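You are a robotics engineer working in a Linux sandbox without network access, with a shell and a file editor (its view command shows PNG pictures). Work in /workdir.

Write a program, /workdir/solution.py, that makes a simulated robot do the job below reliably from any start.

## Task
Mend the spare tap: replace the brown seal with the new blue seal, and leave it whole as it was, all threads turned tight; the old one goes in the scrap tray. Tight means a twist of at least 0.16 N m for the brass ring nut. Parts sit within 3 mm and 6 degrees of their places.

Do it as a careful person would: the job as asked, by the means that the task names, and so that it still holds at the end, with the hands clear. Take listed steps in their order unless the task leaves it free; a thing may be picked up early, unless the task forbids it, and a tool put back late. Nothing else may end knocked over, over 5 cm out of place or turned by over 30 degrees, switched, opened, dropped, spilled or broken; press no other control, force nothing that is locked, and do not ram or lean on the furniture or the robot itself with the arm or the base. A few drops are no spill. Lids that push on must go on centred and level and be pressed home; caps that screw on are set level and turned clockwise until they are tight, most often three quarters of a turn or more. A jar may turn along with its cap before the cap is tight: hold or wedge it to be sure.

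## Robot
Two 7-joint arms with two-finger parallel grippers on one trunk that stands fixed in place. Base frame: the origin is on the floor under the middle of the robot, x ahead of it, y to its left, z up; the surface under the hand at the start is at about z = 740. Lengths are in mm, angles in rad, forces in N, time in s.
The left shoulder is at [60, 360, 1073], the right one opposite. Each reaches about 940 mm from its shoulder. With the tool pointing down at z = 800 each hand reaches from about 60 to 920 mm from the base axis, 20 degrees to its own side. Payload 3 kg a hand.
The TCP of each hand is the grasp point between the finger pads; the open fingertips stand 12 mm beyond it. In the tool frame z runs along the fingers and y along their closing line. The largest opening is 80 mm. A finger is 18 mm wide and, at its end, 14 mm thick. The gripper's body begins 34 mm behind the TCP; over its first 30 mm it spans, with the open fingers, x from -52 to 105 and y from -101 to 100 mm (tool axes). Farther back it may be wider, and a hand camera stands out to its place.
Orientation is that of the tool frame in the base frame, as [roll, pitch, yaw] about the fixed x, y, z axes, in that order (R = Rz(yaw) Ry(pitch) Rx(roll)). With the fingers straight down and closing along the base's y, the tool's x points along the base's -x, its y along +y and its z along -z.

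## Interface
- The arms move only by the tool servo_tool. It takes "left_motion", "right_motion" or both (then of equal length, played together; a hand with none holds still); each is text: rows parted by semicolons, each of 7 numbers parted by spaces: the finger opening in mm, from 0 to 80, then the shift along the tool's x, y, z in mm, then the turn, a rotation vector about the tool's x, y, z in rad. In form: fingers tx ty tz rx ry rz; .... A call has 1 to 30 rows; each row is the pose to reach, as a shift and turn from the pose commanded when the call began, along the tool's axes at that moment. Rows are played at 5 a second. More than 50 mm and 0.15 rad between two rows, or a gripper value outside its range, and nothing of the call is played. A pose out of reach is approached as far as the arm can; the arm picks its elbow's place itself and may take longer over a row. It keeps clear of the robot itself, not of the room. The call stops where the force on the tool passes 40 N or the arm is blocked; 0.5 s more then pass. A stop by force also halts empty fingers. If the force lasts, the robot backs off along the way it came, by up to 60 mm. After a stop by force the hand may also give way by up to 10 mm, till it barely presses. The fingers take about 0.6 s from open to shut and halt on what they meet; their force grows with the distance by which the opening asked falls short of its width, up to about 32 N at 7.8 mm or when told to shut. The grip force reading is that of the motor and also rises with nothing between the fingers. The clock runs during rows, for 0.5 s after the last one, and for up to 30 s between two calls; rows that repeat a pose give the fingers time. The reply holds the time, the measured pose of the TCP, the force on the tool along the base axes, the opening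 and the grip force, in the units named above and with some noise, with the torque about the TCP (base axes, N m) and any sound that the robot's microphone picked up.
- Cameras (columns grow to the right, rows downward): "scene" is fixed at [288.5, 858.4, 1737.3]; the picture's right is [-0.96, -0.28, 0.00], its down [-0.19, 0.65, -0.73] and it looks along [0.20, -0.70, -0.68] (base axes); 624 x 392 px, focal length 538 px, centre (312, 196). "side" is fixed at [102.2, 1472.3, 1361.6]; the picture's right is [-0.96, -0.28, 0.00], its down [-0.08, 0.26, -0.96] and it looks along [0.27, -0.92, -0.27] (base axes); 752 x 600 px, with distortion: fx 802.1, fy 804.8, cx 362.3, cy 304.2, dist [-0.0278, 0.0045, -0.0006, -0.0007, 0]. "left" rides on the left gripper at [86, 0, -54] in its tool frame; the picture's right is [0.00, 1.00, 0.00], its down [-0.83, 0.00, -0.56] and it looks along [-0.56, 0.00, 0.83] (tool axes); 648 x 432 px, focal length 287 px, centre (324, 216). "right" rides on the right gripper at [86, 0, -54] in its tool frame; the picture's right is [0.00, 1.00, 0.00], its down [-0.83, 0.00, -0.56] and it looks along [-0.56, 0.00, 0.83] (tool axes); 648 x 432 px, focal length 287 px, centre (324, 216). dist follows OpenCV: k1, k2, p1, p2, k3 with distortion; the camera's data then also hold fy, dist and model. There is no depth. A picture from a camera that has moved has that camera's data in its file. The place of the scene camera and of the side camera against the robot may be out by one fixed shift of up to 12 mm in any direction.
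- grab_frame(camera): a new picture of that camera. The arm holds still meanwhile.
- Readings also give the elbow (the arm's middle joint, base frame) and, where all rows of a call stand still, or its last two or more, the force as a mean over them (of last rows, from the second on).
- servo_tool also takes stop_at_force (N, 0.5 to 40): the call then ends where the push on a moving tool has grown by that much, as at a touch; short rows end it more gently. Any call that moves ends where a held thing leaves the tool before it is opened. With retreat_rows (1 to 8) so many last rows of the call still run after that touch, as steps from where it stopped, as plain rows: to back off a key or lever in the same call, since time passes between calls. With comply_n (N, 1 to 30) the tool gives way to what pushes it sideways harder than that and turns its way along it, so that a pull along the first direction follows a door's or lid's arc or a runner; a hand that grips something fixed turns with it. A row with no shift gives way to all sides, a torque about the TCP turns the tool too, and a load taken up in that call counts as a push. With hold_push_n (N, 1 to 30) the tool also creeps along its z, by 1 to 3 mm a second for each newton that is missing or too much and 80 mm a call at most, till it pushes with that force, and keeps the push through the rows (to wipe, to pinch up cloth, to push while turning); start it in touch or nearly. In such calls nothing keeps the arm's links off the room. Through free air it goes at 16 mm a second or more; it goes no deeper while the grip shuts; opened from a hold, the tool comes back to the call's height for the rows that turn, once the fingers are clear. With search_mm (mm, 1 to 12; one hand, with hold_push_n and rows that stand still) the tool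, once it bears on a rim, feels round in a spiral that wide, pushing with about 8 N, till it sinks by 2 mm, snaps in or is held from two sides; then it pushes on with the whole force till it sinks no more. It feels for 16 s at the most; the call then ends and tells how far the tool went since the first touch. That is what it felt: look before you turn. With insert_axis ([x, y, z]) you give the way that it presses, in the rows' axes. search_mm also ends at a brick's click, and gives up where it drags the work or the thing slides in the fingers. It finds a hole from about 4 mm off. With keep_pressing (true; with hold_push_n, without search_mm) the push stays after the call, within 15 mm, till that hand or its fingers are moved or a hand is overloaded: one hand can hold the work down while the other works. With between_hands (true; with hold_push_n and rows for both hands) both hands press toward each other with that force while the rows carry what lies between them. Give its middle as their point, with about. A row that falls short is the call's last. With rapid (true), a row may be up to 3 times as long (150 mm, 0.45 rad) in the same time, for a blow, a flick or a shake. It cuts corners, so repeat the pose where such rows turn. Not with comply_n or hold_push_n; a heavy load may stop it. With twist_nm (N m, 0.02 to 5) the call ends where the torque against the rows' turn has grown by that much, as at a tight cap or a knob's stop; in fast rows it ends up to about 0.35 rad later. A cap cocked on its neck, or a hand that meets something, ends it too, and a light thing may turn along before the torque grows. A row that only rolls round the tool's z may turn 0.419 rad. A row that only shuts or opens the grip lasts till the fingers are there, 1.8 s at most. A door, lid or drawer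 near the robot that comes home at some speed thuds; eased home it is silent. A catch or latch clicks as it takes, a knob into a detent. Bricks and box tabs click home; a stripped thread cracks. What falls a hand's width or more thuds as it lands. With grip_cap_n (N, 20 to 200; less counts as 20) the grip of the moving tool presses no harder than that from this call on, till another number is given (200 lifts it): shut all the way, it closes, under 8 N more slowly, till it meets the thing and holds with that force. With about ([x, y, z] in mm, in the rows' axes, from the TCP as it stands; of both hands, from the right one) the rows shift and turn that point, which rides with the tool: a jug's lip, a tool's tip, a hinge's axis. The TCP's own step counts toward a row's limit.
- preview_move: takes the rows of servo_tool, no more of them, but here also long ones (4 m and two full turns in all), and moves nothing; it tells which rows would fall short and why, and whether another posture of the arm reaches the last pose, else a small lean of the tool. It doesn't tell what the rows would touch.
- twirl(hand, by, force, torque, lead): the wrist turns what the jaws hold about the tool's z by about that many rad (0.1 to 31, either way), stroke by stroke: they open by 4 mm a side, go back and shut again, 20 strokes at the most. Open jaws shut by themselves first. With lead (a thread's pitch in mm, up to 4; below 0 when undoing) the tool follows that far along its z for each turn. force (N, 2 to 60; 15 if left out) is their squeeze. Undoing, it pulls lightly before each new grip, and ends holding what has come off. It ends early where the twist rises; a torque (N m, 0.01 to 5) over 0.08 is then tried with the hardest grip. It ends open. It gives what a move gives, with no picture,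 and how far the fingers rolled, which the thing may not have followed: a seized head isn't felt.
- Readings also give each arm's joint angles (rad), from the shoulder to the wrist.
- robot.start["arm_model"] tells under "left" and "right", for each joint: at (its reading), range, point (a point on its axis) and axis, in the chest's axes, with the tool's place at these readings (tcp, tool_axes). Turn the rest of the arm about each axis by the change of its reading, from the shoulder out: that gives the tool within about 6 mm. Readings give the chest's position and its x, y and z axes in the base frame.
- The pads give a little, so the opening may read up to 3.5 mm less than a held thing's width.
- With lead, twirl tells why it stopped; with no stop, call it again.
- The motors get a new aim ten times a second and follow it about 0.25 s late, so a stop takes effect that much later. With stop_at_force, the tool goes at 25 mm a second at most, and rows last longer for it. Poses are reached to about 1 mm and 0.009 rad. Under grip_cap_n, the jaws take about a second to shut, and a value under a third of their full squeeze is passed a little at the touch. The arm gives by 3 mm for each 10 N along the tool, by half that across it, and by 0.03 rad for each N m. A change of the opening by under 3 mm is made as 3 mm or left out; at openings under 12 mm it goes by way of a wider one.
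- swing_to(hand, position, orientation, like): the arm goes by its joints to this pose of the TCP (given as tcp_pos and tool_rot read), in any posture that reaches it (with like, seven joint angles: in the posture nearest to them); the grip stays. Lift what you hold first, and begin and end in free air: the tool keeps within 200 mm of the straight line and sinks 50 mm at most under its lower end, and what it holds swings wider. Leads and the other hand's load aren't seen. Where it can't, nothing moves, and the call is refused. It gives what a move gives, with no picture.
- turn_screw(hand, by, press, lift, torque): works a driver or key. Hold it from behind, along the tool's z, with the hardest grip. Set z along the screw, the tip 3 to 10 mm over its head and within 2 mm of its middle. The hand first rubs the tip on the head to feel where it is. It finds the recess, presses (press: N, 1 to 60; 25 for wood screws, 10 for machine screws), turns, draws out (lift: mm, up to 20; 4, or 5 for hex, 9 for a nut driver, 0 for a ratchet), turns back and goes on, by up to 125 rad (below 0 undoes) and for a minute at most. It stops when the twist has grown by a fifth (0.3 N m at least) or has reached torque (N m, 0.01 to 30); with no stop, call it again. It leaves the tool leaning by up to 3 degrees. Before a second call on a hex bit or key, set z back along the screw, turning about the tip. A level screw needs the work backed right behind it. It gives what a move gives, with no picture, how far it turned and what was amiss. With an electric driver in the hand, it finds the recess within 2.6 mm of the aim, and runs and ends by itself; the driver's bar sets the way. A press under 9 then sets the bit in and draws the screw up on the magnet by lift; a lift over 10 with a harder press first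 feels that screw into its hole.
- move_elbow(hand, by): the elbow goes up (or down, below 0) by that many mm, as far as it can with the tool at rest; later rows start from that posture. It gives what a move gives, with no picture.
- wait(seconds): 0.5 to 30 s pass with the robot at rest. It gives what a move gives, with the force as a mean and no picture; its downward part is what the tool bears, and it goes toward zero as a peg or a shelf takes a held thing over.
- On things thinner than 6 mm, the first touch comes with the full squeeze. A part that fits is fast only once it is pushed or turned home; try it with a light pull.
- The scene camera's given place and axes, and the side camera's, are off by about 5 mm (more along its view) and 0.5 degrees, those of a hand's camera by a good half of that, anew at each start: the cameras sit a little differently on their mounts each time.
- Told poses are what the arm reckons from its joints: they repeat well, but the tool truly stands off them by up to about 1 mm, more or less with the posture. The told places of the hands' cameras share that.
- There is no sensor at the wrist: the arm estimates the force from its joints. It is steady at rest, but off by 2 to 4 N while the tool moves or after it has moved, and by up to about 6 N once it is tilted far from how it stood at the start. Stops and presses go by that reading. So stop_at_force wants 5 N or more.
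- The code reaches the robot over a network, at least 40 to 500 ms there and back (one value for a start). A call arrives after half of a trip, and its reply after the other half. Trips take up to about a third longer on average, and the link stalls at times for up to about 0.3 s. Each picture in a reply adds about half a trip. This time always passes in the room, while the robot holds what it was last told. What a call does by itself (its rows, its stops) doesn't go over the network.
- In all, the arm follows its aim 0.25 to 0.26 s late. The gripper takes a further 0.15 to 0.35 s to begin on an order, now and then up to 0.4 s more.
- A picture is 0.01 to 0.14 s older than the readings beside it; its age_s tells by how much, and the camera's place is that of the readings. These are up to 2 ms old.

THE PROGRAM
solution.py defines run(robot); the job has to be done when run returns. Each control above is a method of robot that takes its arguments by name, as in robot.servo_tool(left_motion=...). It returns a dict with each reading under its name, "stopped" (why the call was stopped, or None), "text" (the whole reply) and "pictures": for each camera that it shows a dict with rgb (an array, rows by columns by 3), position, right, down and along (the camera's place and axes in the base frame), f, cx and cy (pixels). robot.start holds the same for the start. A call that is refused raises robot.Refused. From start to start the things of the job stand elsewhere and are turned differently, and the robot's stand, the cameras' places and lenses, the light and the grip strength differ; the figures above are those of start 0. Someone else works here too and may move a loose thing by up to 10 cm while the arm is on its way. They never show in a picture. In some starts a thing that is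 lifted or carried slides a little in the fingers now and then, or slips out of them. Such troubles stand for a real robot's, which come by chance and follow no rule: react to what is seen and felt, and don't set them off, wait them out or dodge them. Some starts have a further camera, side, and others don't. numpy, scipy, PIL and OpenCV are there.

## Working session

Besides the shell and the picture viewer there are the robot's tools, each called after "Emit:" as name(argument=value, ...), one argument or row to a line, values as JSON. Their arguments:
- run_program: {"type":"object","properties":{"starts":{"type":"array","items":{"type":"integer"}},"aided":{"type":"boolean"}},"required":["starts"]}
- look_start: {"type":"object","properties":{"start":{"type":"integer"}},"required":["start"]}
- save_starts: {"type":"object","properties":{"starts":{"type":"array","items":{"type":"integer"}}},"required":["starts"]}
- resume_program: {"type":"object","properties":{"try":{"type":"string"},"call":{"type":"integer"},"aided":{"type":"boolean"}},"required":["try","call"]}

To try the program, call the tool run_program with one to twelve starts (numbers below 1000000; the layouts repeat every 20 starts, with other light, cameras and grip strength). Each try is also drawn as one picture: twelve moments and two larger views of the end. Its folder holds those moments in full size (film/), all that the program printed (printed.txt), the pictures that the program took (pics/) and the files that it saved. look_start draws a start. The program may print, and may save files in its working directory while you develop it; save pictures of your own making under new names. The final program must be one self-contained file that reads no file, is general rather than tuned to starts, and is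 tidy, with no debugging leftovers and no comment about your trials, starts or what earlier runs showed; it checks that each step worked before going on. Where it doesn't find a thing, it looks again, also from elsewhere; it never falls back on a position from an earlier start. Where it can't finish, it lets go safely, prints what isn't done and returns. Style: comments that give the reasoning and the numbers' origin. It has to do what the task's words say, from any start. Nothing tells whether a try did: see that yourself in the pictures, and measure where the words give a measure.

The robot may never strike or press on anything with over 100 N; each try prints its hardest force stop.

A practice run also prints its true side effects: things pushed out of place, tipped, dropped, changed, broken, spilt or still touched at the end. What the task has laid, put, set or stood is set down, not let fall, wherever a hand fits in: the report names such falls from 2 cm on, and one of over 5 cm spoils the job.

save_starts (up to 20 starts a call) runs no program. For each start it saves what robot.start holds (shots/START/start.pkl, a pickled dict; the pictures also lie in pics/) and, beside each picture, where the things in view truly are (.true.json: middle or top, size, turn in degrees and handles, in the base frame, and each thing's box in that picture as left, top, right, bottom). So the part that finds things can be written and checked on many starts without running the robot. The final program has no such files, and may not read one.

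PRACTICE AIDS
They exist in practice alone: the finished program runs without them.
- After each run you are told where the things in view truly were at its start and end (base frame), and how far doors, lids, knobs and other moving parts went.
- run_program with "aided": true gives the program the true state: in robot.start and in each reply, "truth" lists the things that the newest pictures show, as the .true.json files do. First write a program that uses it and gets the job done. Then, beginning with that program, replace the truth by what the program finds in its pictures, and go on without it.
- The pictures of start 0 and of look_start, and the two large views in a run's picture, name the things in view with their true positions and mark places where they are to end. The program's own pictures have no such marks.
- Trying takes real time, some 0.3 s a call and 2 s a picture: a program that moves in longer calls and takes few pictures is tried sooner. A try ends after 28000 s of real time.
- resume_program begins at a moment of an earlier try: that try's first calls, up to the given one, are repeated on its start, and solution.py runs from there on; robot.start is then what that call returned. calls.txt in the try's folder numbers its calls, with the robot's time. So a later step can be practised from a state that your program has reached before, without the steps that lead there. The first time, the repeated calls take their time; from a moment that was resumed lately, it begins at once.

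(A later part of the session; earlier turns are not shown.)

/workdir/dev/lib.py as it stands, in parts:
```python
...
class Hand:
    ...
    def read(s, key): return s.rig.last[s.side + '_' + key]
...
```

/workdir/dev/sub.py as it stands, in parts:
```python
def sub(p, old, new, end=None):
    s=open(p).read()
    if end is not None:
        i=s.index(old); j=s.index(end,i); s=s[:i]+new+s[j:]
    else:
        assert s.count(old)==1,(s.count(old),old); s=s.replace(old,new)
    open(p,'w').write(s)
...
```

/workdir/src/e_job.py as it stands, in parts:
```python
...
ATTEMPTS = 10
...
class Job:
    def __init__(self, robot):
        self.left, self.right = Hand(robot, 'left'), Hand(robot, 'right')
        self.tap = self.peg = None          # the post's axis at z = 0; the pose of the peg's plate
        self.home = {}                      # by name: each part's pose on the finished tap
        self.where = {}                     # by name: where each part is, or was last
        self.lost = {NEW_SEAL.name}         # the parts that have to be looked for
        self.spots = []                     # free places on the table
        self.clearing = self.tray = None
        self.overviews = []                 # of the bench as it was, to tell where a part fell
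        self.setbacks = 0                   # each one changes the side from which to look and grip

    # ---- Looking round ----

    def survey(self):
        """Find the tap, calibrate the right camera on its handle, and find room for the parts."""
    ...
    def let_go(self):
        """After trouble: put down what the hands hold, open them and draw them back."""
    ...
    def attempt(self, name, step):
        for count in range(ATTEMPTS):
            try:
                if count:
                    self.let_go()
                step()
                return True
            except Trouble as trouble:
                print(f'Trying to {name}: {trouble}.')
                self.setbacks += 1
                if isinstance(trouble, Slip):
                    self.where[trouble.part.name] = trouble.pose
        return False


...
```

Emit:
run_program(
  starts=[56,57,58,59,60,61,62,63,64,65,66,67],
  aided=true,
)

```text
start 56: the program ran to its end; ended at 694 s after 297 calls; force stops 0; side effects: none; picture: runs/087_start56/film.png
truly, at the start (base frame, mm): foot gasket middle [685.0, -150.0, 777.0], turned -90.0 degrees; foot flange middle [685.0, -150.0, 785.0], turned -90.0 degrees; blue seal middle [501.0, -15.0, 756.0], turned -73.0 degrees; swivel spout middle [621.0, -105.0, 839.0], turned 145.0 degrees; slip ring middle [685.0, -149.0, 840.0], turned -90.0 degrees; dome cover middle [685.0, -150.0, 856.0], turned -90.0 degrees; chrome handle middle [685.0, -187.0, 887.0], turned -90.0 degrees; brown seal middle [685.0, -150.0, 795.0], turned -90.0 degrees; scrap top [755.0, 60.0, 744.0], turned -90.0 degrees; clear housing middle [565.0, 430.0, 804.0], turned -90.0 degrees; blue knob middle [575.0, 340.0, 753.0], turned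 -90.0 degrees; swan neck spout middle [675.0, 330.0, 810.0], turned -90.0 degrees; ring rest middle [480.0, 52.0, 746.0], turned -73.0 degrees; clear housing middle [665.0, 430.0, 804.0], turned -90.0 degrees; scrap tray middle [755.0, 60.0, 751.0], turned -90.0 degrees; clear housing middle [765.0, 430.0, 804.0], turned -90.0 degrees
truly, at the end (base frame, mm): foot gasket middle [685.0, -150.0, 777.0], turned -90.0 degrees; foot flange middle [685.0, -150.0, 785.0], turned -90.0 degrees; blue seal middle [685.0, -150.0, 795.0], turned 104.0 degrees; swivel spout middle [621.0, -105.0, 839.0], turned 145.0 degrees; slip ring middle [686.0, -150.0, 839.0], turned -103.0 degrees; dome cover middle [685.0, -150.0, 856.0], turned -90.0 degrees; chrome handle middle [685.0, -187.0, 887.0], turned -90.0 degrees; brown seal middle [747.0, 61.0, 748.0], turned -89.0 degrees; scrap top [752.0, 60.0, 744.0], turned -90.0 degrees; leaflet middle [931.0, -166.0, 873.0], turned -90.0 degrees; clear housing middle [565.0, 430.0, 804.0], turned -90.0 degrees; scrap tray middle [752.0, 60.0, 751.0], turned -90.0 degrees; clear housing middle [665.0, 430.0, 804.0], turned -90.0 degrees; ring rest middle [482.0, 52.0, 746.0], turned -74.0 degrees; blue knob middle [575.0, 340.0, 753.0], turned -90.0 degrees; swan neck spout middle [675.0, 330.0, 810.0], turned -90.0 degrees
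  @176 blue seal at [-184.  134.  752.] err [-0.5 -0.3  0. ] lean 0/0 head 0/-73 score 0.79
The tap is mended.
t=694 calls=297

start 57: the program ran to its end; ended at 714 s after 327 calls; force stops 0; side effects: none; picture: runs/087_start57/film.png
truly, at the start (base frame, mm): foot gasket middle [685.0, -100.0, 777.0], turned -90.0 degrees; foot flange middle [685.0, -100.0, 785.0], turned -90.0 degrees; blue seal middle [493.0, 6.0, 756.0], turned -126.0 degrees; swivel spout middle [621.0, -55.0, 839.0], turned 145.0 degrees; slip ring middle [685.0, -99.0, 840.0], turned -90.0 degrees; dome cover middle [685.0, -100.0, 856.0], turned -90.0 degrees; chrome handle middle [685.0, -137.0, 887.0], turned -90.0 degrees; brown seal middle [685.0, -100.0, 795.0], turned -90.0 degrees; scrap top [755.0, 110.0, 744.0], turned -90.0 degrees; ring rest middle [534.0, 62.0, 746.0], turned -126.0 degrees; scrap tray middle [755.0, 110.0, 751.0], turned -90.0 degrees; swan neck spout middle [675.0, 380.0, 810.0], turned -90.0 degrees; blue knob middle [575.0, 390.0, 753.0], turned -90.0 degrees; clear housing middle [565.0, 480.0, 804.0], turned -90.0 degrees
truly, at the end (base frame, mm): foot gasket middle [684.0, -100.0, 777.0], turned -90.0 degrees; foot flange middle [686.0, -100.0, 785.0], turned -88.0 degrees; blue seal middle [685.0, -100.0, 795.0], turned -94.0 degrees; swivel spout middle [621.0, -55.0, 839.0], turned 145.0 degrees; slip ring middle [686.0, -100.0, 840.0], turned -80.0 degrees; dome cover middle [685.0, -100.0, 856.0], turned -46.0 degrees; chrome handle middle [686.0, -137.0, 887.0], turned -90.0 degrees; brown seal middle [750.0, 110.0, 748.0], turned -89.0 degrees; scrap top [753.0, 110.0, 744.0], turned -90.0 degrees; leaflet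 middle [920.0, -108.0, 873.0], turned -90.0 degrees; clear housing middle [565.0, 480.0, 804.0], turned -90.0 degrees; ring rest middle [534.0, 62.0, 746.0], turned -126.0 degrees; scrap tray middle [753.0, 110.0, 751.0], turned -90.0 degrees; clear housing middle [665.0, 480.0, 804.0], turned -90.0 degrees; blue knob middle [575.0, 390.0, 753.0], turned -90.0 degrees; swan neck spout middle [675.0, 380.0, 810.0], turned -90.0 degrees
  @175 blue seal at [-193.  106.  752.] err [-0.6  0.3  0. ] lean 0/0 head -0/-126 score 0.85
  @208 blue seal at [ -0.   1. 846.] err [-0.5  0.2  1.2] lean 13/10 head -136/54 score 0.78
Trying to put on the blue seal: the blue seal does not sit in its place.
The tap is mended.
t=714 calls=327

start 58: the program ran to its end; ended at 613 s after 293 calls; force stops 0; side effects: none; picture: runs/087_start58/film.png
truly, at the start (base frame, mm): foot gasket middle [735.0, -100.0, 777.0], turned -90.0 degrees; foot flange middle [735.0, -100.0, 785.0], turned -90.0 degrees; blue seal middle [586.0, -41.0, 756.0], turned -124.0 degrees; swivel spout middle [671.0, -55.0, 839.0], turned 145.0 degrees; slip ring middle [735.0, -100.0, 840.0], turned -90.0 degrees; dome cover middle [735.0, -100.0, 856.0], turned -90.0 degrees; chrome handle middle [735.0, -137.0, 887.0], turned -90.0 degrees; brown seal middle [735.0, -100.0, 795.0], turned -90.0 degrees; scrap top [805.0, 110.0, 744.0], turned -90.0 degrees; swan neck spout middle [725.0, 379.0, 810.0], turned -90.0 degrees; clear housing middle [615.0, 480.0, 804.0], turned -90.0 degrees; blue knob middle [625.0, 390.0, 753.0], turned -90.0 degrees; clear housing middle [715.0, 480.0, 804.0], turned -90.0 degrees; scrap tray middle [805.0, 110.0, 751.0], turned -90.0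 degrees; clear housing middle [815.0, 480.0, 804.0], turned -90.0 degrees; ring rest middle [625.0, 17.0, 746.0], turned -124.0 degrees
truly, at the end (base frame, mm): foot gasket middle [735.0, -100.0, 777.0], turned -90.0 degrees; foot flange middle [736.0, -100.0, 785.0], turned -90.0 degrees; blue seal middle [735.0, -100.0, 795.0], turned 56.0 degrees; swivel spout middle [671.0, -55.0, 839.0], turned 145.0 degrees; slip ring middle [735.0, -100.0, 839.0], turned -125.0 degrees; dome cover middle [735.0, -100.0, 856.0], turned -90.0 degrees; chrome handle middle [735.0, -137.0, 887.0], turned -89.0 degrees; brown seal middle [802.0, 115.0, 748.0], turned -90.0 degrees; scrap top [805.0, 110.0, 744.0], turned -90.0 degrees; leaflet middle [983.0, -108.0, 873.0], turned -90.0 degrees; ring rest middle [624.0, 17.0, 746.0], turned -124.0 degrees; clear housing middle [615.0, 480.0, 804.0], turned -90.0 degrees; scrap tray middle [805.0, 110.0, 751.0], turned -90.0 degrees; clear housing middle [715.0, 480.0, 804.0], turned -90.0 degrees; blue knob middle [625.0, 390.0, 753.0], turned -90.0 degrees; swan neck spout middle [725.0, 379.0, 810.0], turned -90.0 degrees
  @174 blue seal at [-149.   59.  752.] err [ 0.3 -0.3  0. ] lean 0/0 head -0/-124 score 0.87
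The tap is mended.
t=613 calls=293

start 59: the program ran to its end; ended at 713 s after 294 calls; force stops 0; side effects: none; picture: runs/087_start59/film.png
truly, at the start (base frame, mm): foot gasket middle [685.0, -100.0, 777.0], turned -90.0 degrees; foot flange middle [685.0, -100.0, 785.0], turned -90.0 degrees; blue seal middle [564.0, -33.0, 756.0], turned -109.0 degrees; swivel spout middle [621.0, -55.0, 839.0], turned 145.0 degrees; slip ring middle [685.0, -99.0, 840.0], turned -90.0 degrees; dome cover middle [685.0, -100.0, 856.0], turned -90.0 degrees; chrome handle middle [685.0, -137.0, 887.0], turned -90.0 degrees; brown seal middle [685.0, -100.0, 795.0], turned -90.0 degrees; scrap top [755.0, 110.0, 744.0], turned -90.0 degrees; ring rest middle [587.0, 33.0, 746.0], turned -109.0 degrees; swan neck spout middle [675.0, 380.0, 810.0], turned -90.0 degrees; blue knob middle [575.0, 390.0, 753.0], turned -90.0 degrees; clear housing middle [565.0, 480.0, 804.0], turned -90.0 degrees; clear housing middle [665.0, 480.0, 804.0], turned -90.0 degrees; scrap tray middle [755.0, 110.0, 751.0], turned -90.0 degrees
truly, at the end (base frame, mm): foot gasket middle [686.0, -100.0, 777.0], turned -90.0 degrees; foot flange middle [686.0, -100.0, 785.0], turned -90.0 degrees; blue seal middle [685.0, -100.0, 795.0], turned 37.0 degrees; swivel spout middle [621.0, -54.0, 839.0], turned 144.0 degrees; slip ring middle [685.0, -100.0, 839.0], turned -103.0 degrees; dome cover middle [685.0, -100.0, 856.0], turned -90.0 degrees; chrome handle middle [685.0, -137.0, 887.0], turned -90.0 degrees; brown seal middle [754.0, 109.0, 748.0], turned -94.0 degrees; scrap top [755.0, 110.0, 744.0], turned -90.0 degrees; leaflet middle [930.0, -106.0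, 873.0], turned -91.0 degrees; clear housing middle [565.0, 480.0, 804.0], turned -90.0 degrees; ring rest middle [586.0, 32.0, 746.0], turned -110.0 degrees; scrap tray middle [755.0, 110.0, 751.0], turned -90.0 degrees; clear housing middle [665.0, 480.0, 804.0], turned -90.0 degrees; blue knob middle [575.0, 390.0, 753.0], turned -90.0 degrees; swan neck spout middle [675.0, 380.0, 810.0], turned -90.0 degrees
  @176 blue seal at [-121.   66.  752.] err [-0.6 -0.5  0. ] lean 0/0 head -0/-109 score 0.85
The tap is mended.
t=713 calls=294

start 60: the program ran to its end; ended at 610 s after 293 calls; force stops 0; side effects: none; picture: runs/087_start60/film.png
truly, at the start (base frame, mm): foot gasket middle [685.0, 0.0, 777.0], turned -90.0 degrees; foot flange middle [685.0, 0.0, 785.0], turned -90.0 degrees; blue seal middle [459.0, 18.0, 756.0], turned -104.0 degrees; swivel spout middle [621.0, 45.0, 839.0], turned 145.0 degrees; slip ring middle [685.0, 0.0, 840.0], turned -90.0 degrees; dome cover middle [685.0, 0.0, 856.0], turned -90.0 degrees; chrome handle middle [685.0, -37.0, 887.0], turned -90.0 degrees; brown seal middle [685.0, 0.0, 795.0], turned -90.0 degrees; scrap top [680.0, 161.0, 744.0], turned 17.0 degrees; swan neck spout middle [675.0, 479.0, 810.0], turned -90.0 degrees; clear housing middle [565.0, 580.0, 804.0], turned -90.0 degrees; clear housing middle [665.0, 580.0, 804.0], turned -90.0 degrees; blue knob middle [575.0, 490.0, 753.0], turned -90.0 degrees; scrap tray middle [680.0, 161.0, 751.0], turned 17.0 degrees
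truly, at the end (base frame, mm): foot gasket middle [685.0, 0.0, 777.0], turned -90.0 degrees; foot flange middle [685.0, 0.0, 785.0], turned -90.0 degrees; blue seal middle [685.0, -1.0, 795.0], turned 76.0 degrees; swivel spout middle [621.0, 45.0, 839.0], turned 145.0 degrees; slip ring middle [685.0, 0.0, 839.0], turned -103.0 degrees; dome cover middle [685.0, 0.0, 856.0], turned -90.0 degrees; chrome handle middle [686.0, -37.0, 887.0], turned -89.0 degrees; brown seal middle [677.0, 165.0, 748.0], turned -87.0 degrees; scrap top [680.0, 161.0, 744.0], turned 17.0 degrees; leaflet middle [929.0, 0.0, 873.0], turned -90.0 degrees; clear housing middle [565.0, 580.0, 804.0], turned -90.0 degrees; scrap tray middle [680.0, 161.0, 751.0], turned 17.0 degrees; ring rest middle [476.0, 87.0, 746.0], turned -104.0 degrees; blue knob middle [575.0, 490.0, 753.0], turned -90.0 degrees; clear housing middle [665.0, 580.0, 804.0], turned -90.0 degrees; swan neck spout middle [675.0, 479.0, 810.0], turned -90.0 degrees
  @174 blue seal at [-227.   18.  752.] err [ 0.5 -0.2  0. ] lean 0/0 head -0/-104 score 0.78
The tap is mended.
t=610 calls=293

start 61: the program ran to its end; ended at 693 s after 296 calls; force stops 0; side effects: none; picture: runs/087_start61/film.png
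truly, at the start (base frame, mm): foot gasket middle [685.0, -50.0, 777.0], turned -90.0 degrees; foot flange middle [685.0, -50.0, 785.0], turned -90.0 degrees; blue seal middle [501.0, 71.0, 756.0], turned -64.0 degrees; swivel spout middle [621.0, -5.0, 839.0], turned 145.0 degrees; slip ring middle [685.0, -50.0, 840.0], turned -90.0 degrees; dome cover middle [685.0, -50.0, 856.0], turned -90.0 degrees; chrome handle middle [685.0, -87.0, 887.0], turned -90.0 degrees; brown seal middle [685.0, -50.0, 795.0], turned -90.0 degrees; scrap top [755.0, 160.0, 744.0], turned -90.0 degrees; clear housing middle [565.0, 530.0, 804.0], turned -90.0 degrees; swan neck spout middle [675.0, 429.0, 810.0], turned -90.0 degrees; blue knob middle [575.0, 440.0, 753.0], turned -90.0 degrees; ring rest middle [470.0, 134.0, 746.0], turned -64.0 degrees; clear housing middle [665.0, 530.0, 804.0], turned -90.0 degrees
truly, at the end (base frame, mm): foot gasket middle [685.0, -50.0, 777.0], turned -90.0 degrees; foot flange middle [685.0, -50.0, 785.0], turned -89.0 degrees; blue seal middle [685.0, -50.0, 795.0], turned 118.0 degrees; swivel spout middle [621.0, -5.0, 839.0], turned 145.0 degrees; slip ring middle [686.0, -50.0, 839.0], turned -148.0 degrees; dome cover middle [685.0, -50.0, 856.0], turned -90.0 degrees; chrome handle middle [685.0, -87.0, 887.0], turned -90.0 degrees; brown seal middle [756.0, 161.0, 748.0], turned -89.0 degrees; scrap top [755.0, 160.0, 744.0], turned -90.0 degrees; leaflet middle [929.0, -35.0, 873.0], turned -90.0 degrees; clear housing middle [565.0, 530.0, 804.0], turned -90.0 degrees; clear housing middle [665.0, 530.0, 804.0], turned -90.0 degrees; scrap tray middle [755.0, 160.0, 751.0], turned -90.0 degrees; blue knob middle [575.0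, 440.0, 753.0], turned -90.0 degrees; swan neck spout middle [675.0, 429.0, 810.0], turned -90.0 degrees; ring rest middle [465.0, 136.0, 746.0], turned -65.0 degrees
  @174 blue seal at [-184.  122.  752.] err [-0.4  1.5  0. ] lean 0/0 head 0/-64 score 0.83
The tap is mended.
t=693 calls=296

start 62: the program ran to its end; ended at 642 s after 319 calls; force stops 0; side effects: none; picture: runs/087_start62/film.png
truly, at the start (base frame, mm): foot gasket middle [685.0, -200.0, 777.0], turned -90.0 degrees; foot flange middle [685.0, -200.0, 785.0], turned -90.0 degrees; blue seal middle [602.0, -139.0, 756.0], turned -109.0 degrees; swivel spout middle [621.0, -155.0, 839.0], turned 145.0 degrees; slip ring middle [685.0, -200.0, 840.0], turned -90.0 degrees; dome cover middle [685.0, -200.0, 856.0], turned -90.0 degrees; chrome handle middle [685.0, -237.0, 887.0], turned -90.0 degrees; brown seal middle [685.0, -200.0, 795.0], turned -90.0 degrees; scrap top [755.0, 10.0, 744.0], turned -90.0 degrees; swan neck spout middle [675.0, 279.0, 810.0], turned -90.0 degrees; clear housing middle [665.0, 380.0, 804.0], turned -90.0 degrees; clear housing middle [765.0, 380.0, 804.0], turned -90.0 degrees; scrap tray middle [755.0, 10.0, 751.0], turned -90.0 degrees; blue knob middle [575.0, 290.0, 753.0], turned -90.0 degrees; clear housing middle [565.0, 380.0, 804.0], turned -90.0 degrees; ring rest middle [625.0, -73.0, 746.0], turned -109.0 degrees
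truly, at the end (base frame, mm): foot gasket middle [685.0, -200.0, 777.0], turned -90.0 degrees; foot flange middle [685.0, -200.0, 785.0], turned -90.0 degrees; blue seal middle [685.0, -200.0, 795.0], turned 159.0 degrees; swivel spout middle [621.0, -155.0, 839.0], turned 145.0 degrees; slip ring middle [685.0, -200.0, 839.0], turned -103.0 degrees; dome cover middle [685.0, -200.0, 856.0], turned -90.0 degrees; chrome handle middle [685.0, -237.0, 887.0], turned -90.0 degrees; brown seal middle [752.0, 18.0, 748.0], turned -88.0 degrees; scrap top [755.0, 10.0, 744.0], turned -90.0 degrees; leaflet middle [926.0, -228.0, 873.0], turned -89.0 degrees; ring rest middle [625.0, -74.0, 746.0], turned -109.0 degrees; clear housing middle [565.0, 380.0, 804.0], turned -90.0 degrees; scrap tray middle [755.0, 10.0, 751.0], turned -90.0 degrees; clear housing middle [665.0, 380.0, 804.0], turned -90.0 degrees; blue knob middle [575.0, 290.0, 753.0], turned -90.0 degrees; swan neck spout middle [675.0, 279.0, 810.0], turned -90.0 degrees
  @175 blue seal at [-83.  60. 752.] err [ 0.1 -0.8  0. ] lean 0/0 head -0/-109 score 0.85
Trying to put on the handle: the handle is no longer where it was.
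  @291 handle at [-102. -240.  740.] err [-0.9 -0.3  0.3] lean 0/0 head -74/-74 score 0.71
The tap is mended.
t=642 calls=319

start 63: the program ran to its end; ended at 650 s after 308 calls; force stops 0; side effects: none; picture: runs/087_start63/film.png
truly, at the start (base frame, mm): foot gasket middle [685.0, 0.0, 777.0], turned -90.0 degrees; foot flange middle [685.0, 0.0, 785.0], turned -90.0 degrees; blue seal middle [459.0, 88.0, 756.0], turned -97.0 degrees; swivel spout middle [621.0, 45.0, 839.0], turned 145.0 degrees; slip ring middle [685.0, 0.0, 840.0], turned -90.0 degrees; dome cover middle [685.0, 0.0, 856.0], turned -90.0 degrees; chrome handle middle [685.0, -37.0, 887.0], turned -90.0 degrees; brown seal middle [685.0, 0.0, 795.0], turned -90.0 degrees; scrap top [755.0, 210.0, 744.0], turned -90.0 degrees; ring rest middle [468.0, 158.0, 746.0], turned -97.0 degrees; blue knob middle [575.0, 490.0, 753.0], turned -90.0 degrees; swan neck spout middle [675.0, 479.0, 810.0], turned -90.0 degrees; clear housing middle [565.0, 580.0, 804.0], turned -90.0 degrees
truly, at the end (base frame, mm): foot gasket middle [685.0, 0.0, 777.0], turned -90.0 degrees; foot flange middle [685.0, 0.0, 785.0], turned -90.0 degrees; blue seal middle [685.0, 0.0, 795.0], turned 80.0 degrees; swivel spout middle [621.0, 46.0, 839.0], turned 145.0 degrees; slip ring middle [685.0, 0.0, 839.0], turned -103.0 degrees; dome cover middle [685.0, 0.0, 856.0], turned -90.0 degrees; chrome handle middle [685.0, -37.0, 887.0], turned -90.0 degrees; brown seal middle [762.0, 210.0, 748.0], turned -86.0 degrees; scrap top [762.0, 210.0, 744.0], turned -88.0 degrees; leaflet middle [924.0, -56.0, 873.0], turned -92.0 degrees; clear housing middle [565.0, 580.0, 804.0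], turned -90.0 degrees; scrap tray middle [762.0, 210.0, 751.0], turned -88.0 degrees; blue knob middle [575.0, 490.0, 753.0], turned -90.0 degrees; clear housing middle [665.0, 580.0, 804.0], turned -90.0 degrees; ring rest middle [471.0, 158.0, 746.0], turned -96.0 degrees; swan neck spout middle [675.0, 479.0, 810.0], turned -90.0 degrees
  @176 blue seal at [-226.   88.  752.] err [ 0.5 -0.5  0. ] lean 0/0 head 0/-97 score 0.86
The tap is mended.
t=650 calls=308

start 64: the program ran to its end; ended at 663 s after 294 calls; force stops 0; side effects: none; picture: runs/087_start64/film.png
truly, at the start (base frame, mm): foot gasket middle [685.0, -100.0, 777.0], turned -90.0 degrees; foot flange middle [685.0, -100.0, 785.0], turned -90.0 degrees; blue seal middle [585.0, 22.0, 756.0], turned -78.0 degrees; swivel spout middle [621.0, -55.0, 839.0], turned 145.0 degrees; slip ring middle [685.0, -99.0, 840.0], turned -90.0 degrees; dome cover middle [685.0, -100.0, 856.0], turned -90.0 degrees; chrome handle middle [685.0, -137.0, 887.0], turned -90.0 degrees; brown seal middle [685.0, -100.0, 795.0], turned -90.0 degrees; scrap top [755.0, 110.0, 744.0], turned -90.0 degrees; ring rest middle [571.0, 91.0, 746.0], turned -78.0 degrees; scrap tray middle [755.0, 110.0, 751.0], turned -90.0 degrees; swan neck spout middle [675.0, 380.0, 810.0], turned -90.0 degrees; blue knob middle [575.0, 390.0, 753.0], turned -90.0 degrees; clear housing middle [665.0, 480.0, 804.0], turned -90.0 degrees; clear housing middle [565.0, 480.0, 804.0], turned -90.0 degrees; clear housing middle [765.0, 480.0, 804.0], turned -90.0 degrees
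truly, at the end (base frame, mm): foot gasket middle [686.0, -100.0, 777.0], turned -89.0 degrees; foot flange middle [686.0, -100.0, 785.0], turned -90.0 degrees; blue seal middle [685.0, -100.0, 795.0], turned 101.0 degrees; swivel spout middle [621.0, -55.0, 839.0], turned 145.0 degrees; slip ring middle [685.0, -100.0, 839.0], turned -125.0 degrees; dome cover middle [685.0, -100.0, 856.0], turned -90.0 degrees; chrome handle middle [685.0, -137.0, 887.0], turned -90.0 degrees; brown seal middle [754.0, 118.0, 748.0], turned -85.0 degrees; scrap top [756.0, 110.0, 744.0], turned -89.0 degrees; leaflet middle [925.0, -122.0, 873.0], turned -90.0 degrees; clear housing middle [565.0, 480.0, 804.0], turned -90.0 degrees; ring rest middle [573.0, 91.0, 746.0], turned -77.0 degrees; scrap tray middle [756.0, 110.0, 751.0], turned -89.0 degrees; clear housing middle [665.0, 480.0, 804.0], turned -90.0 degrees; blue knob middle [575.0, 390.0, 753.0], turned -90.0 degrees; swan neck spout middle [675.0, 380.0, 810.0], turned -90.0 degrees
  @174 blue seal at [-100.  122.  752.] err [0.4 0.2 0. ] lean 0/0 head -0/-78 score 0.83
The tap is mended.
t=663 calls=294

start 65: the program ran to its end; ended at 642 s after 297 calls; force stops 0; side effects: none; picture: runs/087_start65/film.png
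truly, at the start (base frame, mm): foot gasket middle [685.0, -100.0, 777.0], turned -90.0 degrees; foot flange middle [685.0, -100.0, 785.0], turned -90.0 degrees; blue seal middle [579.0, -65.0, 756.0], turned -66.0 degrees; swivel spout middle [621.0, -55.0, 839.0], turned 145.0 degrees; slip ring middle [685.0, -99.0, 840.0], turned -90.0 degrees; dome cover middle [685.0, -100.0, 856.0], turned -90.0 degrees; chrome handle middle [685.0, -137.0, 887.0], turned -90.0 degrees; brown seal middle [685.0, -100.0, 795.0], turned -90.0 degrees; scrap top [755.0, 110.0, 744.0], turned -90.0 degrees
truly, at the end (base frame, mm): foot gasket middle [684.0, -100.0, 777.0], turned -89.0 degrees; foot flange middle [684.0, -100.0, 785.0], turned -89.0 degrees; blue seal middle [685.0, -100.0, 795.0], turned 171.0 degrees; swivel spout middle [620.0, -55.0, 839.0], turned 145.0 degrees; slip ring middle [686.0, -100.0, 839.0], turned -103.0 degrees; dome cover middle [685.0, -100.0, 856.0], turned -90.0 degrees; chrome handle middle [685.0, -137.0, 887.0], turned -89.0 degrees; brown seal middle [756.0, 115.0, 748.0], turned -93.0 degrees; scrap top [755.0, 110.0, 744.0], turned -90.0 degrees; leaflet middle [924.0, -33.0, 873.0], turned -89.0 degrees; ring rest middle [550.0, 0.0, 746.0], turned -66.0 degrees; clear housing middle [565.0, 480.0, 804.0], turned -90.0 degrees; scrap tray middle [755.0, 110.0, 751.0], turned -90.0 degrees; clear housing middle [665.0, 480.0, 804.0], turned -90.0 degrees; blue knob middle [575.0, 390.0, 753.0], turned -90.0 degrees; swan neck spout middle [675.0, 380.0, 810.0], turned -90.0 degrees
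  @174 blue seal at [-106.   35.  752.] err [-0.2  0.2  0. ] lean 0/0 head 0/-66 score 0.86
The tap is mended.
t=642 calls=297

start 66: the program ran to its end; ended at 654 s after 298 calls; force stops 0; side effects: none; picture: runs/087_start66/film.png
truly, at the start (base frame, mm): foot gasket middle [735.0, -50.0, 777.0], turned -90.0 degrees; foot flange middle [735.0, -50.0, 785.0], turned -90.0 degrees; blue seal middle [618.0, 131.0, 756.0], turned -83.0 degrees; swivel spout middle [671.0, -5.0, 839.0], turned 145.0 degrees; slip ring middle [735.0, -50.0, 840.0], turned -90.0 degrees; dome cover middle [735.0, -50.0, 856.0], turned -90.0 degrees; chrome handle middle [735.0, -87.0, 887.0], turned -90.0 degrees; brown seal middle [735.0, -50.0, 795.0], turned -90.0 degrees; scrap top [805.0, 160.0, 744.0], turned -90.0 degrees; ring rest middle [610.0, 201.0, 746.0], turned -83.0 degrees; clear housing middle [615.0, 530.0, 804.0], turned -90.0 degrees; blue knob middle [625.0, 440.0, 753.0], turned -90.0 degrees; swan neck spout middle [725.0, 429.0, 810.0], turned -90.0 degrees; clear housing middle [715.0, 530.0, 804.0], turned -90.0 degrees
truly, at the end (base frame, mm): foot gasket middle [735.0, -50.0, 777.0], turned -90.0 degrees; foot flange middle [735.0, -50.0, 785.0], turned -90.0 degrees; blue seal middle [735.0, -50.0, 795.0], turned 100.0 degrees; swivel spout middle [671.0, -5.0, 839.0], turned 145.0 degrees; slip ring middle [735.0, -50.0, 839.0], turned 137.0 degrees; dome cover middle [735.0, -50.0, 856.0], turned -90.0 degrees; chrome handle middle [735.0, -88.0, 887.0], turned -90.0 degrees; brown seal middle [804.0, 160.0, 748.0], turned -91.0 degrees; scrap top [805.0, 160.0, 744.0], turned -90.0 degrees; leaflet middle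 [974.0, -39.0, 873.0], turned -91.0 degrees; clear housing middle [615.0, 530.0, 804.0], turned -90.0 degrees; scrap tray middle [805.0, 160.0, 751.0], turned -90.0 degrees; blue knob middle [625.0, 440.0, 753.0], turned -90.0 degrees; clear housing middle [715.0, 530.0, 804.0], turned -90.0 degrees; ring rest middle [609.0, 201.0, 746.0], turned -83.0 degrees; swan neck spout middle [725.0, 429.0, 810.0], turned -90.0 degrees
  @175 blue seal at [-117.  181.  752.] err [ 0.6 -0.3  0. ] lean 0/0 head 0/-83 score 0.86
The tap is mended.
t=654 calls=298

start 67: the program ran to its end; ended at 1038 s after 452 calls; force stops 0; side effects: none; picture: runs/087_start67/film.png
truly, at the start (base frame, mm): foot gasket middle [685.0, -100.0, 777.0], turned -90.0 degrees; foot flange middle [685.0, -100.0, 785.0], turned -90.0 degrees; blue seal middle [633.0, 113.0, 756.0], turned -83.0 degrees; swivel spout middle [621.0, -55.0, 839.0], turned 145.0 degrees; slip ring middle [685.0, -99.0, 840.0], turned -90.0 degrees; dome cover middle [685.0, -100.0, 856.0], turned -90.0 degrees; chrome handle middle [685.0, -137.0, 887.0], turned -90.0 degrees; brown seal middle [685.0, -100.0, 795.0], turned -90.0 degrees; scrap top [755.0, 110.0, 744.0], turned -90.0 degrees; ring rest middle [625.0, 183.0, 746.0], turned -83.0 degrees; scrap tray middle [755.0, 110.0, 751.0], turned -90.0 degrees; blue knob middle [575.0, 390.0, 753.0], turned -90.0 degrees; swan neck spout middle [675.0, 380.0, 810.0], turned -90.0 degrees; clear housing middle [565.0, 480.0, 804.0], turned -90.0 degrees; clear housing middle [665.0, 480.0, 804.0], turned -90.0 degrees
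truly, at the end (base frame, mm): foot gasket middle [685.0, -100.0, 777.0], turned -90.0 degrees; foot flange middle [685.0, -100.0, 785.0], turned -89.0 degrees; blue seal middle [685.0, -99.0, 795.0], turned 59.0 degrees; swivel spout middle [620.0, -56.0, 839.0], turned 146.0 degrees; slip ring middle [685.0, -100.0, 839.0], turned 34.0 degrees; dome cover middle [685.0, -100.0, 856.0], turned -93.0 degrees; chrome handle middle [685.0, -137.0, 887.0], turned -90.0 degrees; brown seal middle [761.0, 109.0, 748.0], turned -92.0 degrees; scrap top [756.0, 109.0, 744.0], turned -89.0 degrees; leaflet middle [925.0, -95.0, 873.0], turned -91.0 degrees; clear housing middle [565.0, 480.0, 804.0], turned -90.0 degrees; scrap tray middle [756.0, 109.0, 751.0], turned -89.0 degrees; clear housing middle [665.0, 480.0, 804.0], turned -90.0 degrees; blue knob middle [575.0, 390.0, 753.0], turned -90.0 degrees; swan neck spout middle [675.0, 380.0, 810.0], turned -90.0 degrees; ring rest middle [625.0, 183.0, 746.0], turned -83.0 degrees
Trying to take off the handle: the handle slipped out of the fingers.
  @51 handle at [-174. -186.  768.] err [-0.7  1.2  0.8] lean 173/175 head 152/152 score 0.80
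  @74 handle at [-301.  -40.  767.] err [-0.6  1.7  0.5] lean 173/175 head 46/45 score 0.73
  @97 handle at [-303.  -33.  758.] err [-1.4  1.7 -1.4] lean 89/90 head 42/41 score 0.61
  @119 handle at [-297.  -22.  740.] err [-0.3  0.3  0.3] lean 0/0 head 84/84 score 0.64
  @144 handle at [-301.  -42.  740.] err [-0.7  0.4  0.3] lean 0/0 head -89/-89 score 0.68
  @294 blue seal at [-52. 213. 752.] err [0.  1.2 0. ] lean 0/0 head -0/-83 score 0.85
Trying to put on the blue seal: the blue seal slipped out of the fingers.
  @312 blue seal at [ -9.   0. 849.] err [-0.1  1.9 -0.5] lean 35/35 head 179/155 score 0.76
Trying to put on the dome: the dome slipped out of the fingers.
  @408 dome at [-161. -256.  740.] err [0.6 1.  0. ] lean 0/0 head 0/-151 score 0.75
The tap is mended.
t=1038 calls=452
```

```bash
cd /workdir; python - <<'E'
exec(open('dev/sub.py').read())
sub(E,"""        self.setbacks = 0                   # each one changes the side from which to look and grip""",
"""        self.setbacks = 0                   # in this step; each changes the side to look and grip from""")
sub(E,"""        for count in range(ATTEMPTS):
            try:
                if count:
                    self.let_go()""","""        self.setbacks = 0
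        while self.setbacks < ATTEMPTS:
            try:
                if self.setbacks:
                    self.let_go()""")
sub(E,"""        self.setbacks = 0                   # in this step; each changes the side to look and grip from""",
"""        self.setbacks = 0                   # in this step; each changes how to look and grip""")
E
python dev/mk.py spy; tail -32 src/e_job.py
```

```text
                ('put on the blue seal', self.put_on_new_seal),
                ('put on the spout', self.put_on_spout),
                *[(f'put on the {part.name}', partial(self.put_on, part)) for part in stack[::-1]],
                ('swing the spout back', partial(self.swing_back, SPOUT, 115, 59, SPOUT.width)),
                ('swing the lever back', partial(self.swing_back, HANDLE, 72, 31, LEVER_WIDTH))]

    def attempt(self, name, step):
        self.setbacks = 0
        while self.setbacks < ATTEMPTS:
            try:
                if self.setbacks:
                    self.let_go()
                step()
                return True
            except Trouble as trouble:
                print(f'Trying to {name}: {trouble}.')
                self.setbacks += 1
                if isinstance(trouble, Slip):
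                    self.where[trouble.part.name] = trouble.pose
        return False


def run(robot):
    job = Job(robot)
    steps = job.steps()
    while steps and job.attempt(*steps[0]):
        steps.pop(0)
    job.attempt('let go', job.let_go)
    if steps:
        print('Not done: ' + '; '.join(name for name, _ in steps) + '.')
    else:
        print('The tap is mended.')
```

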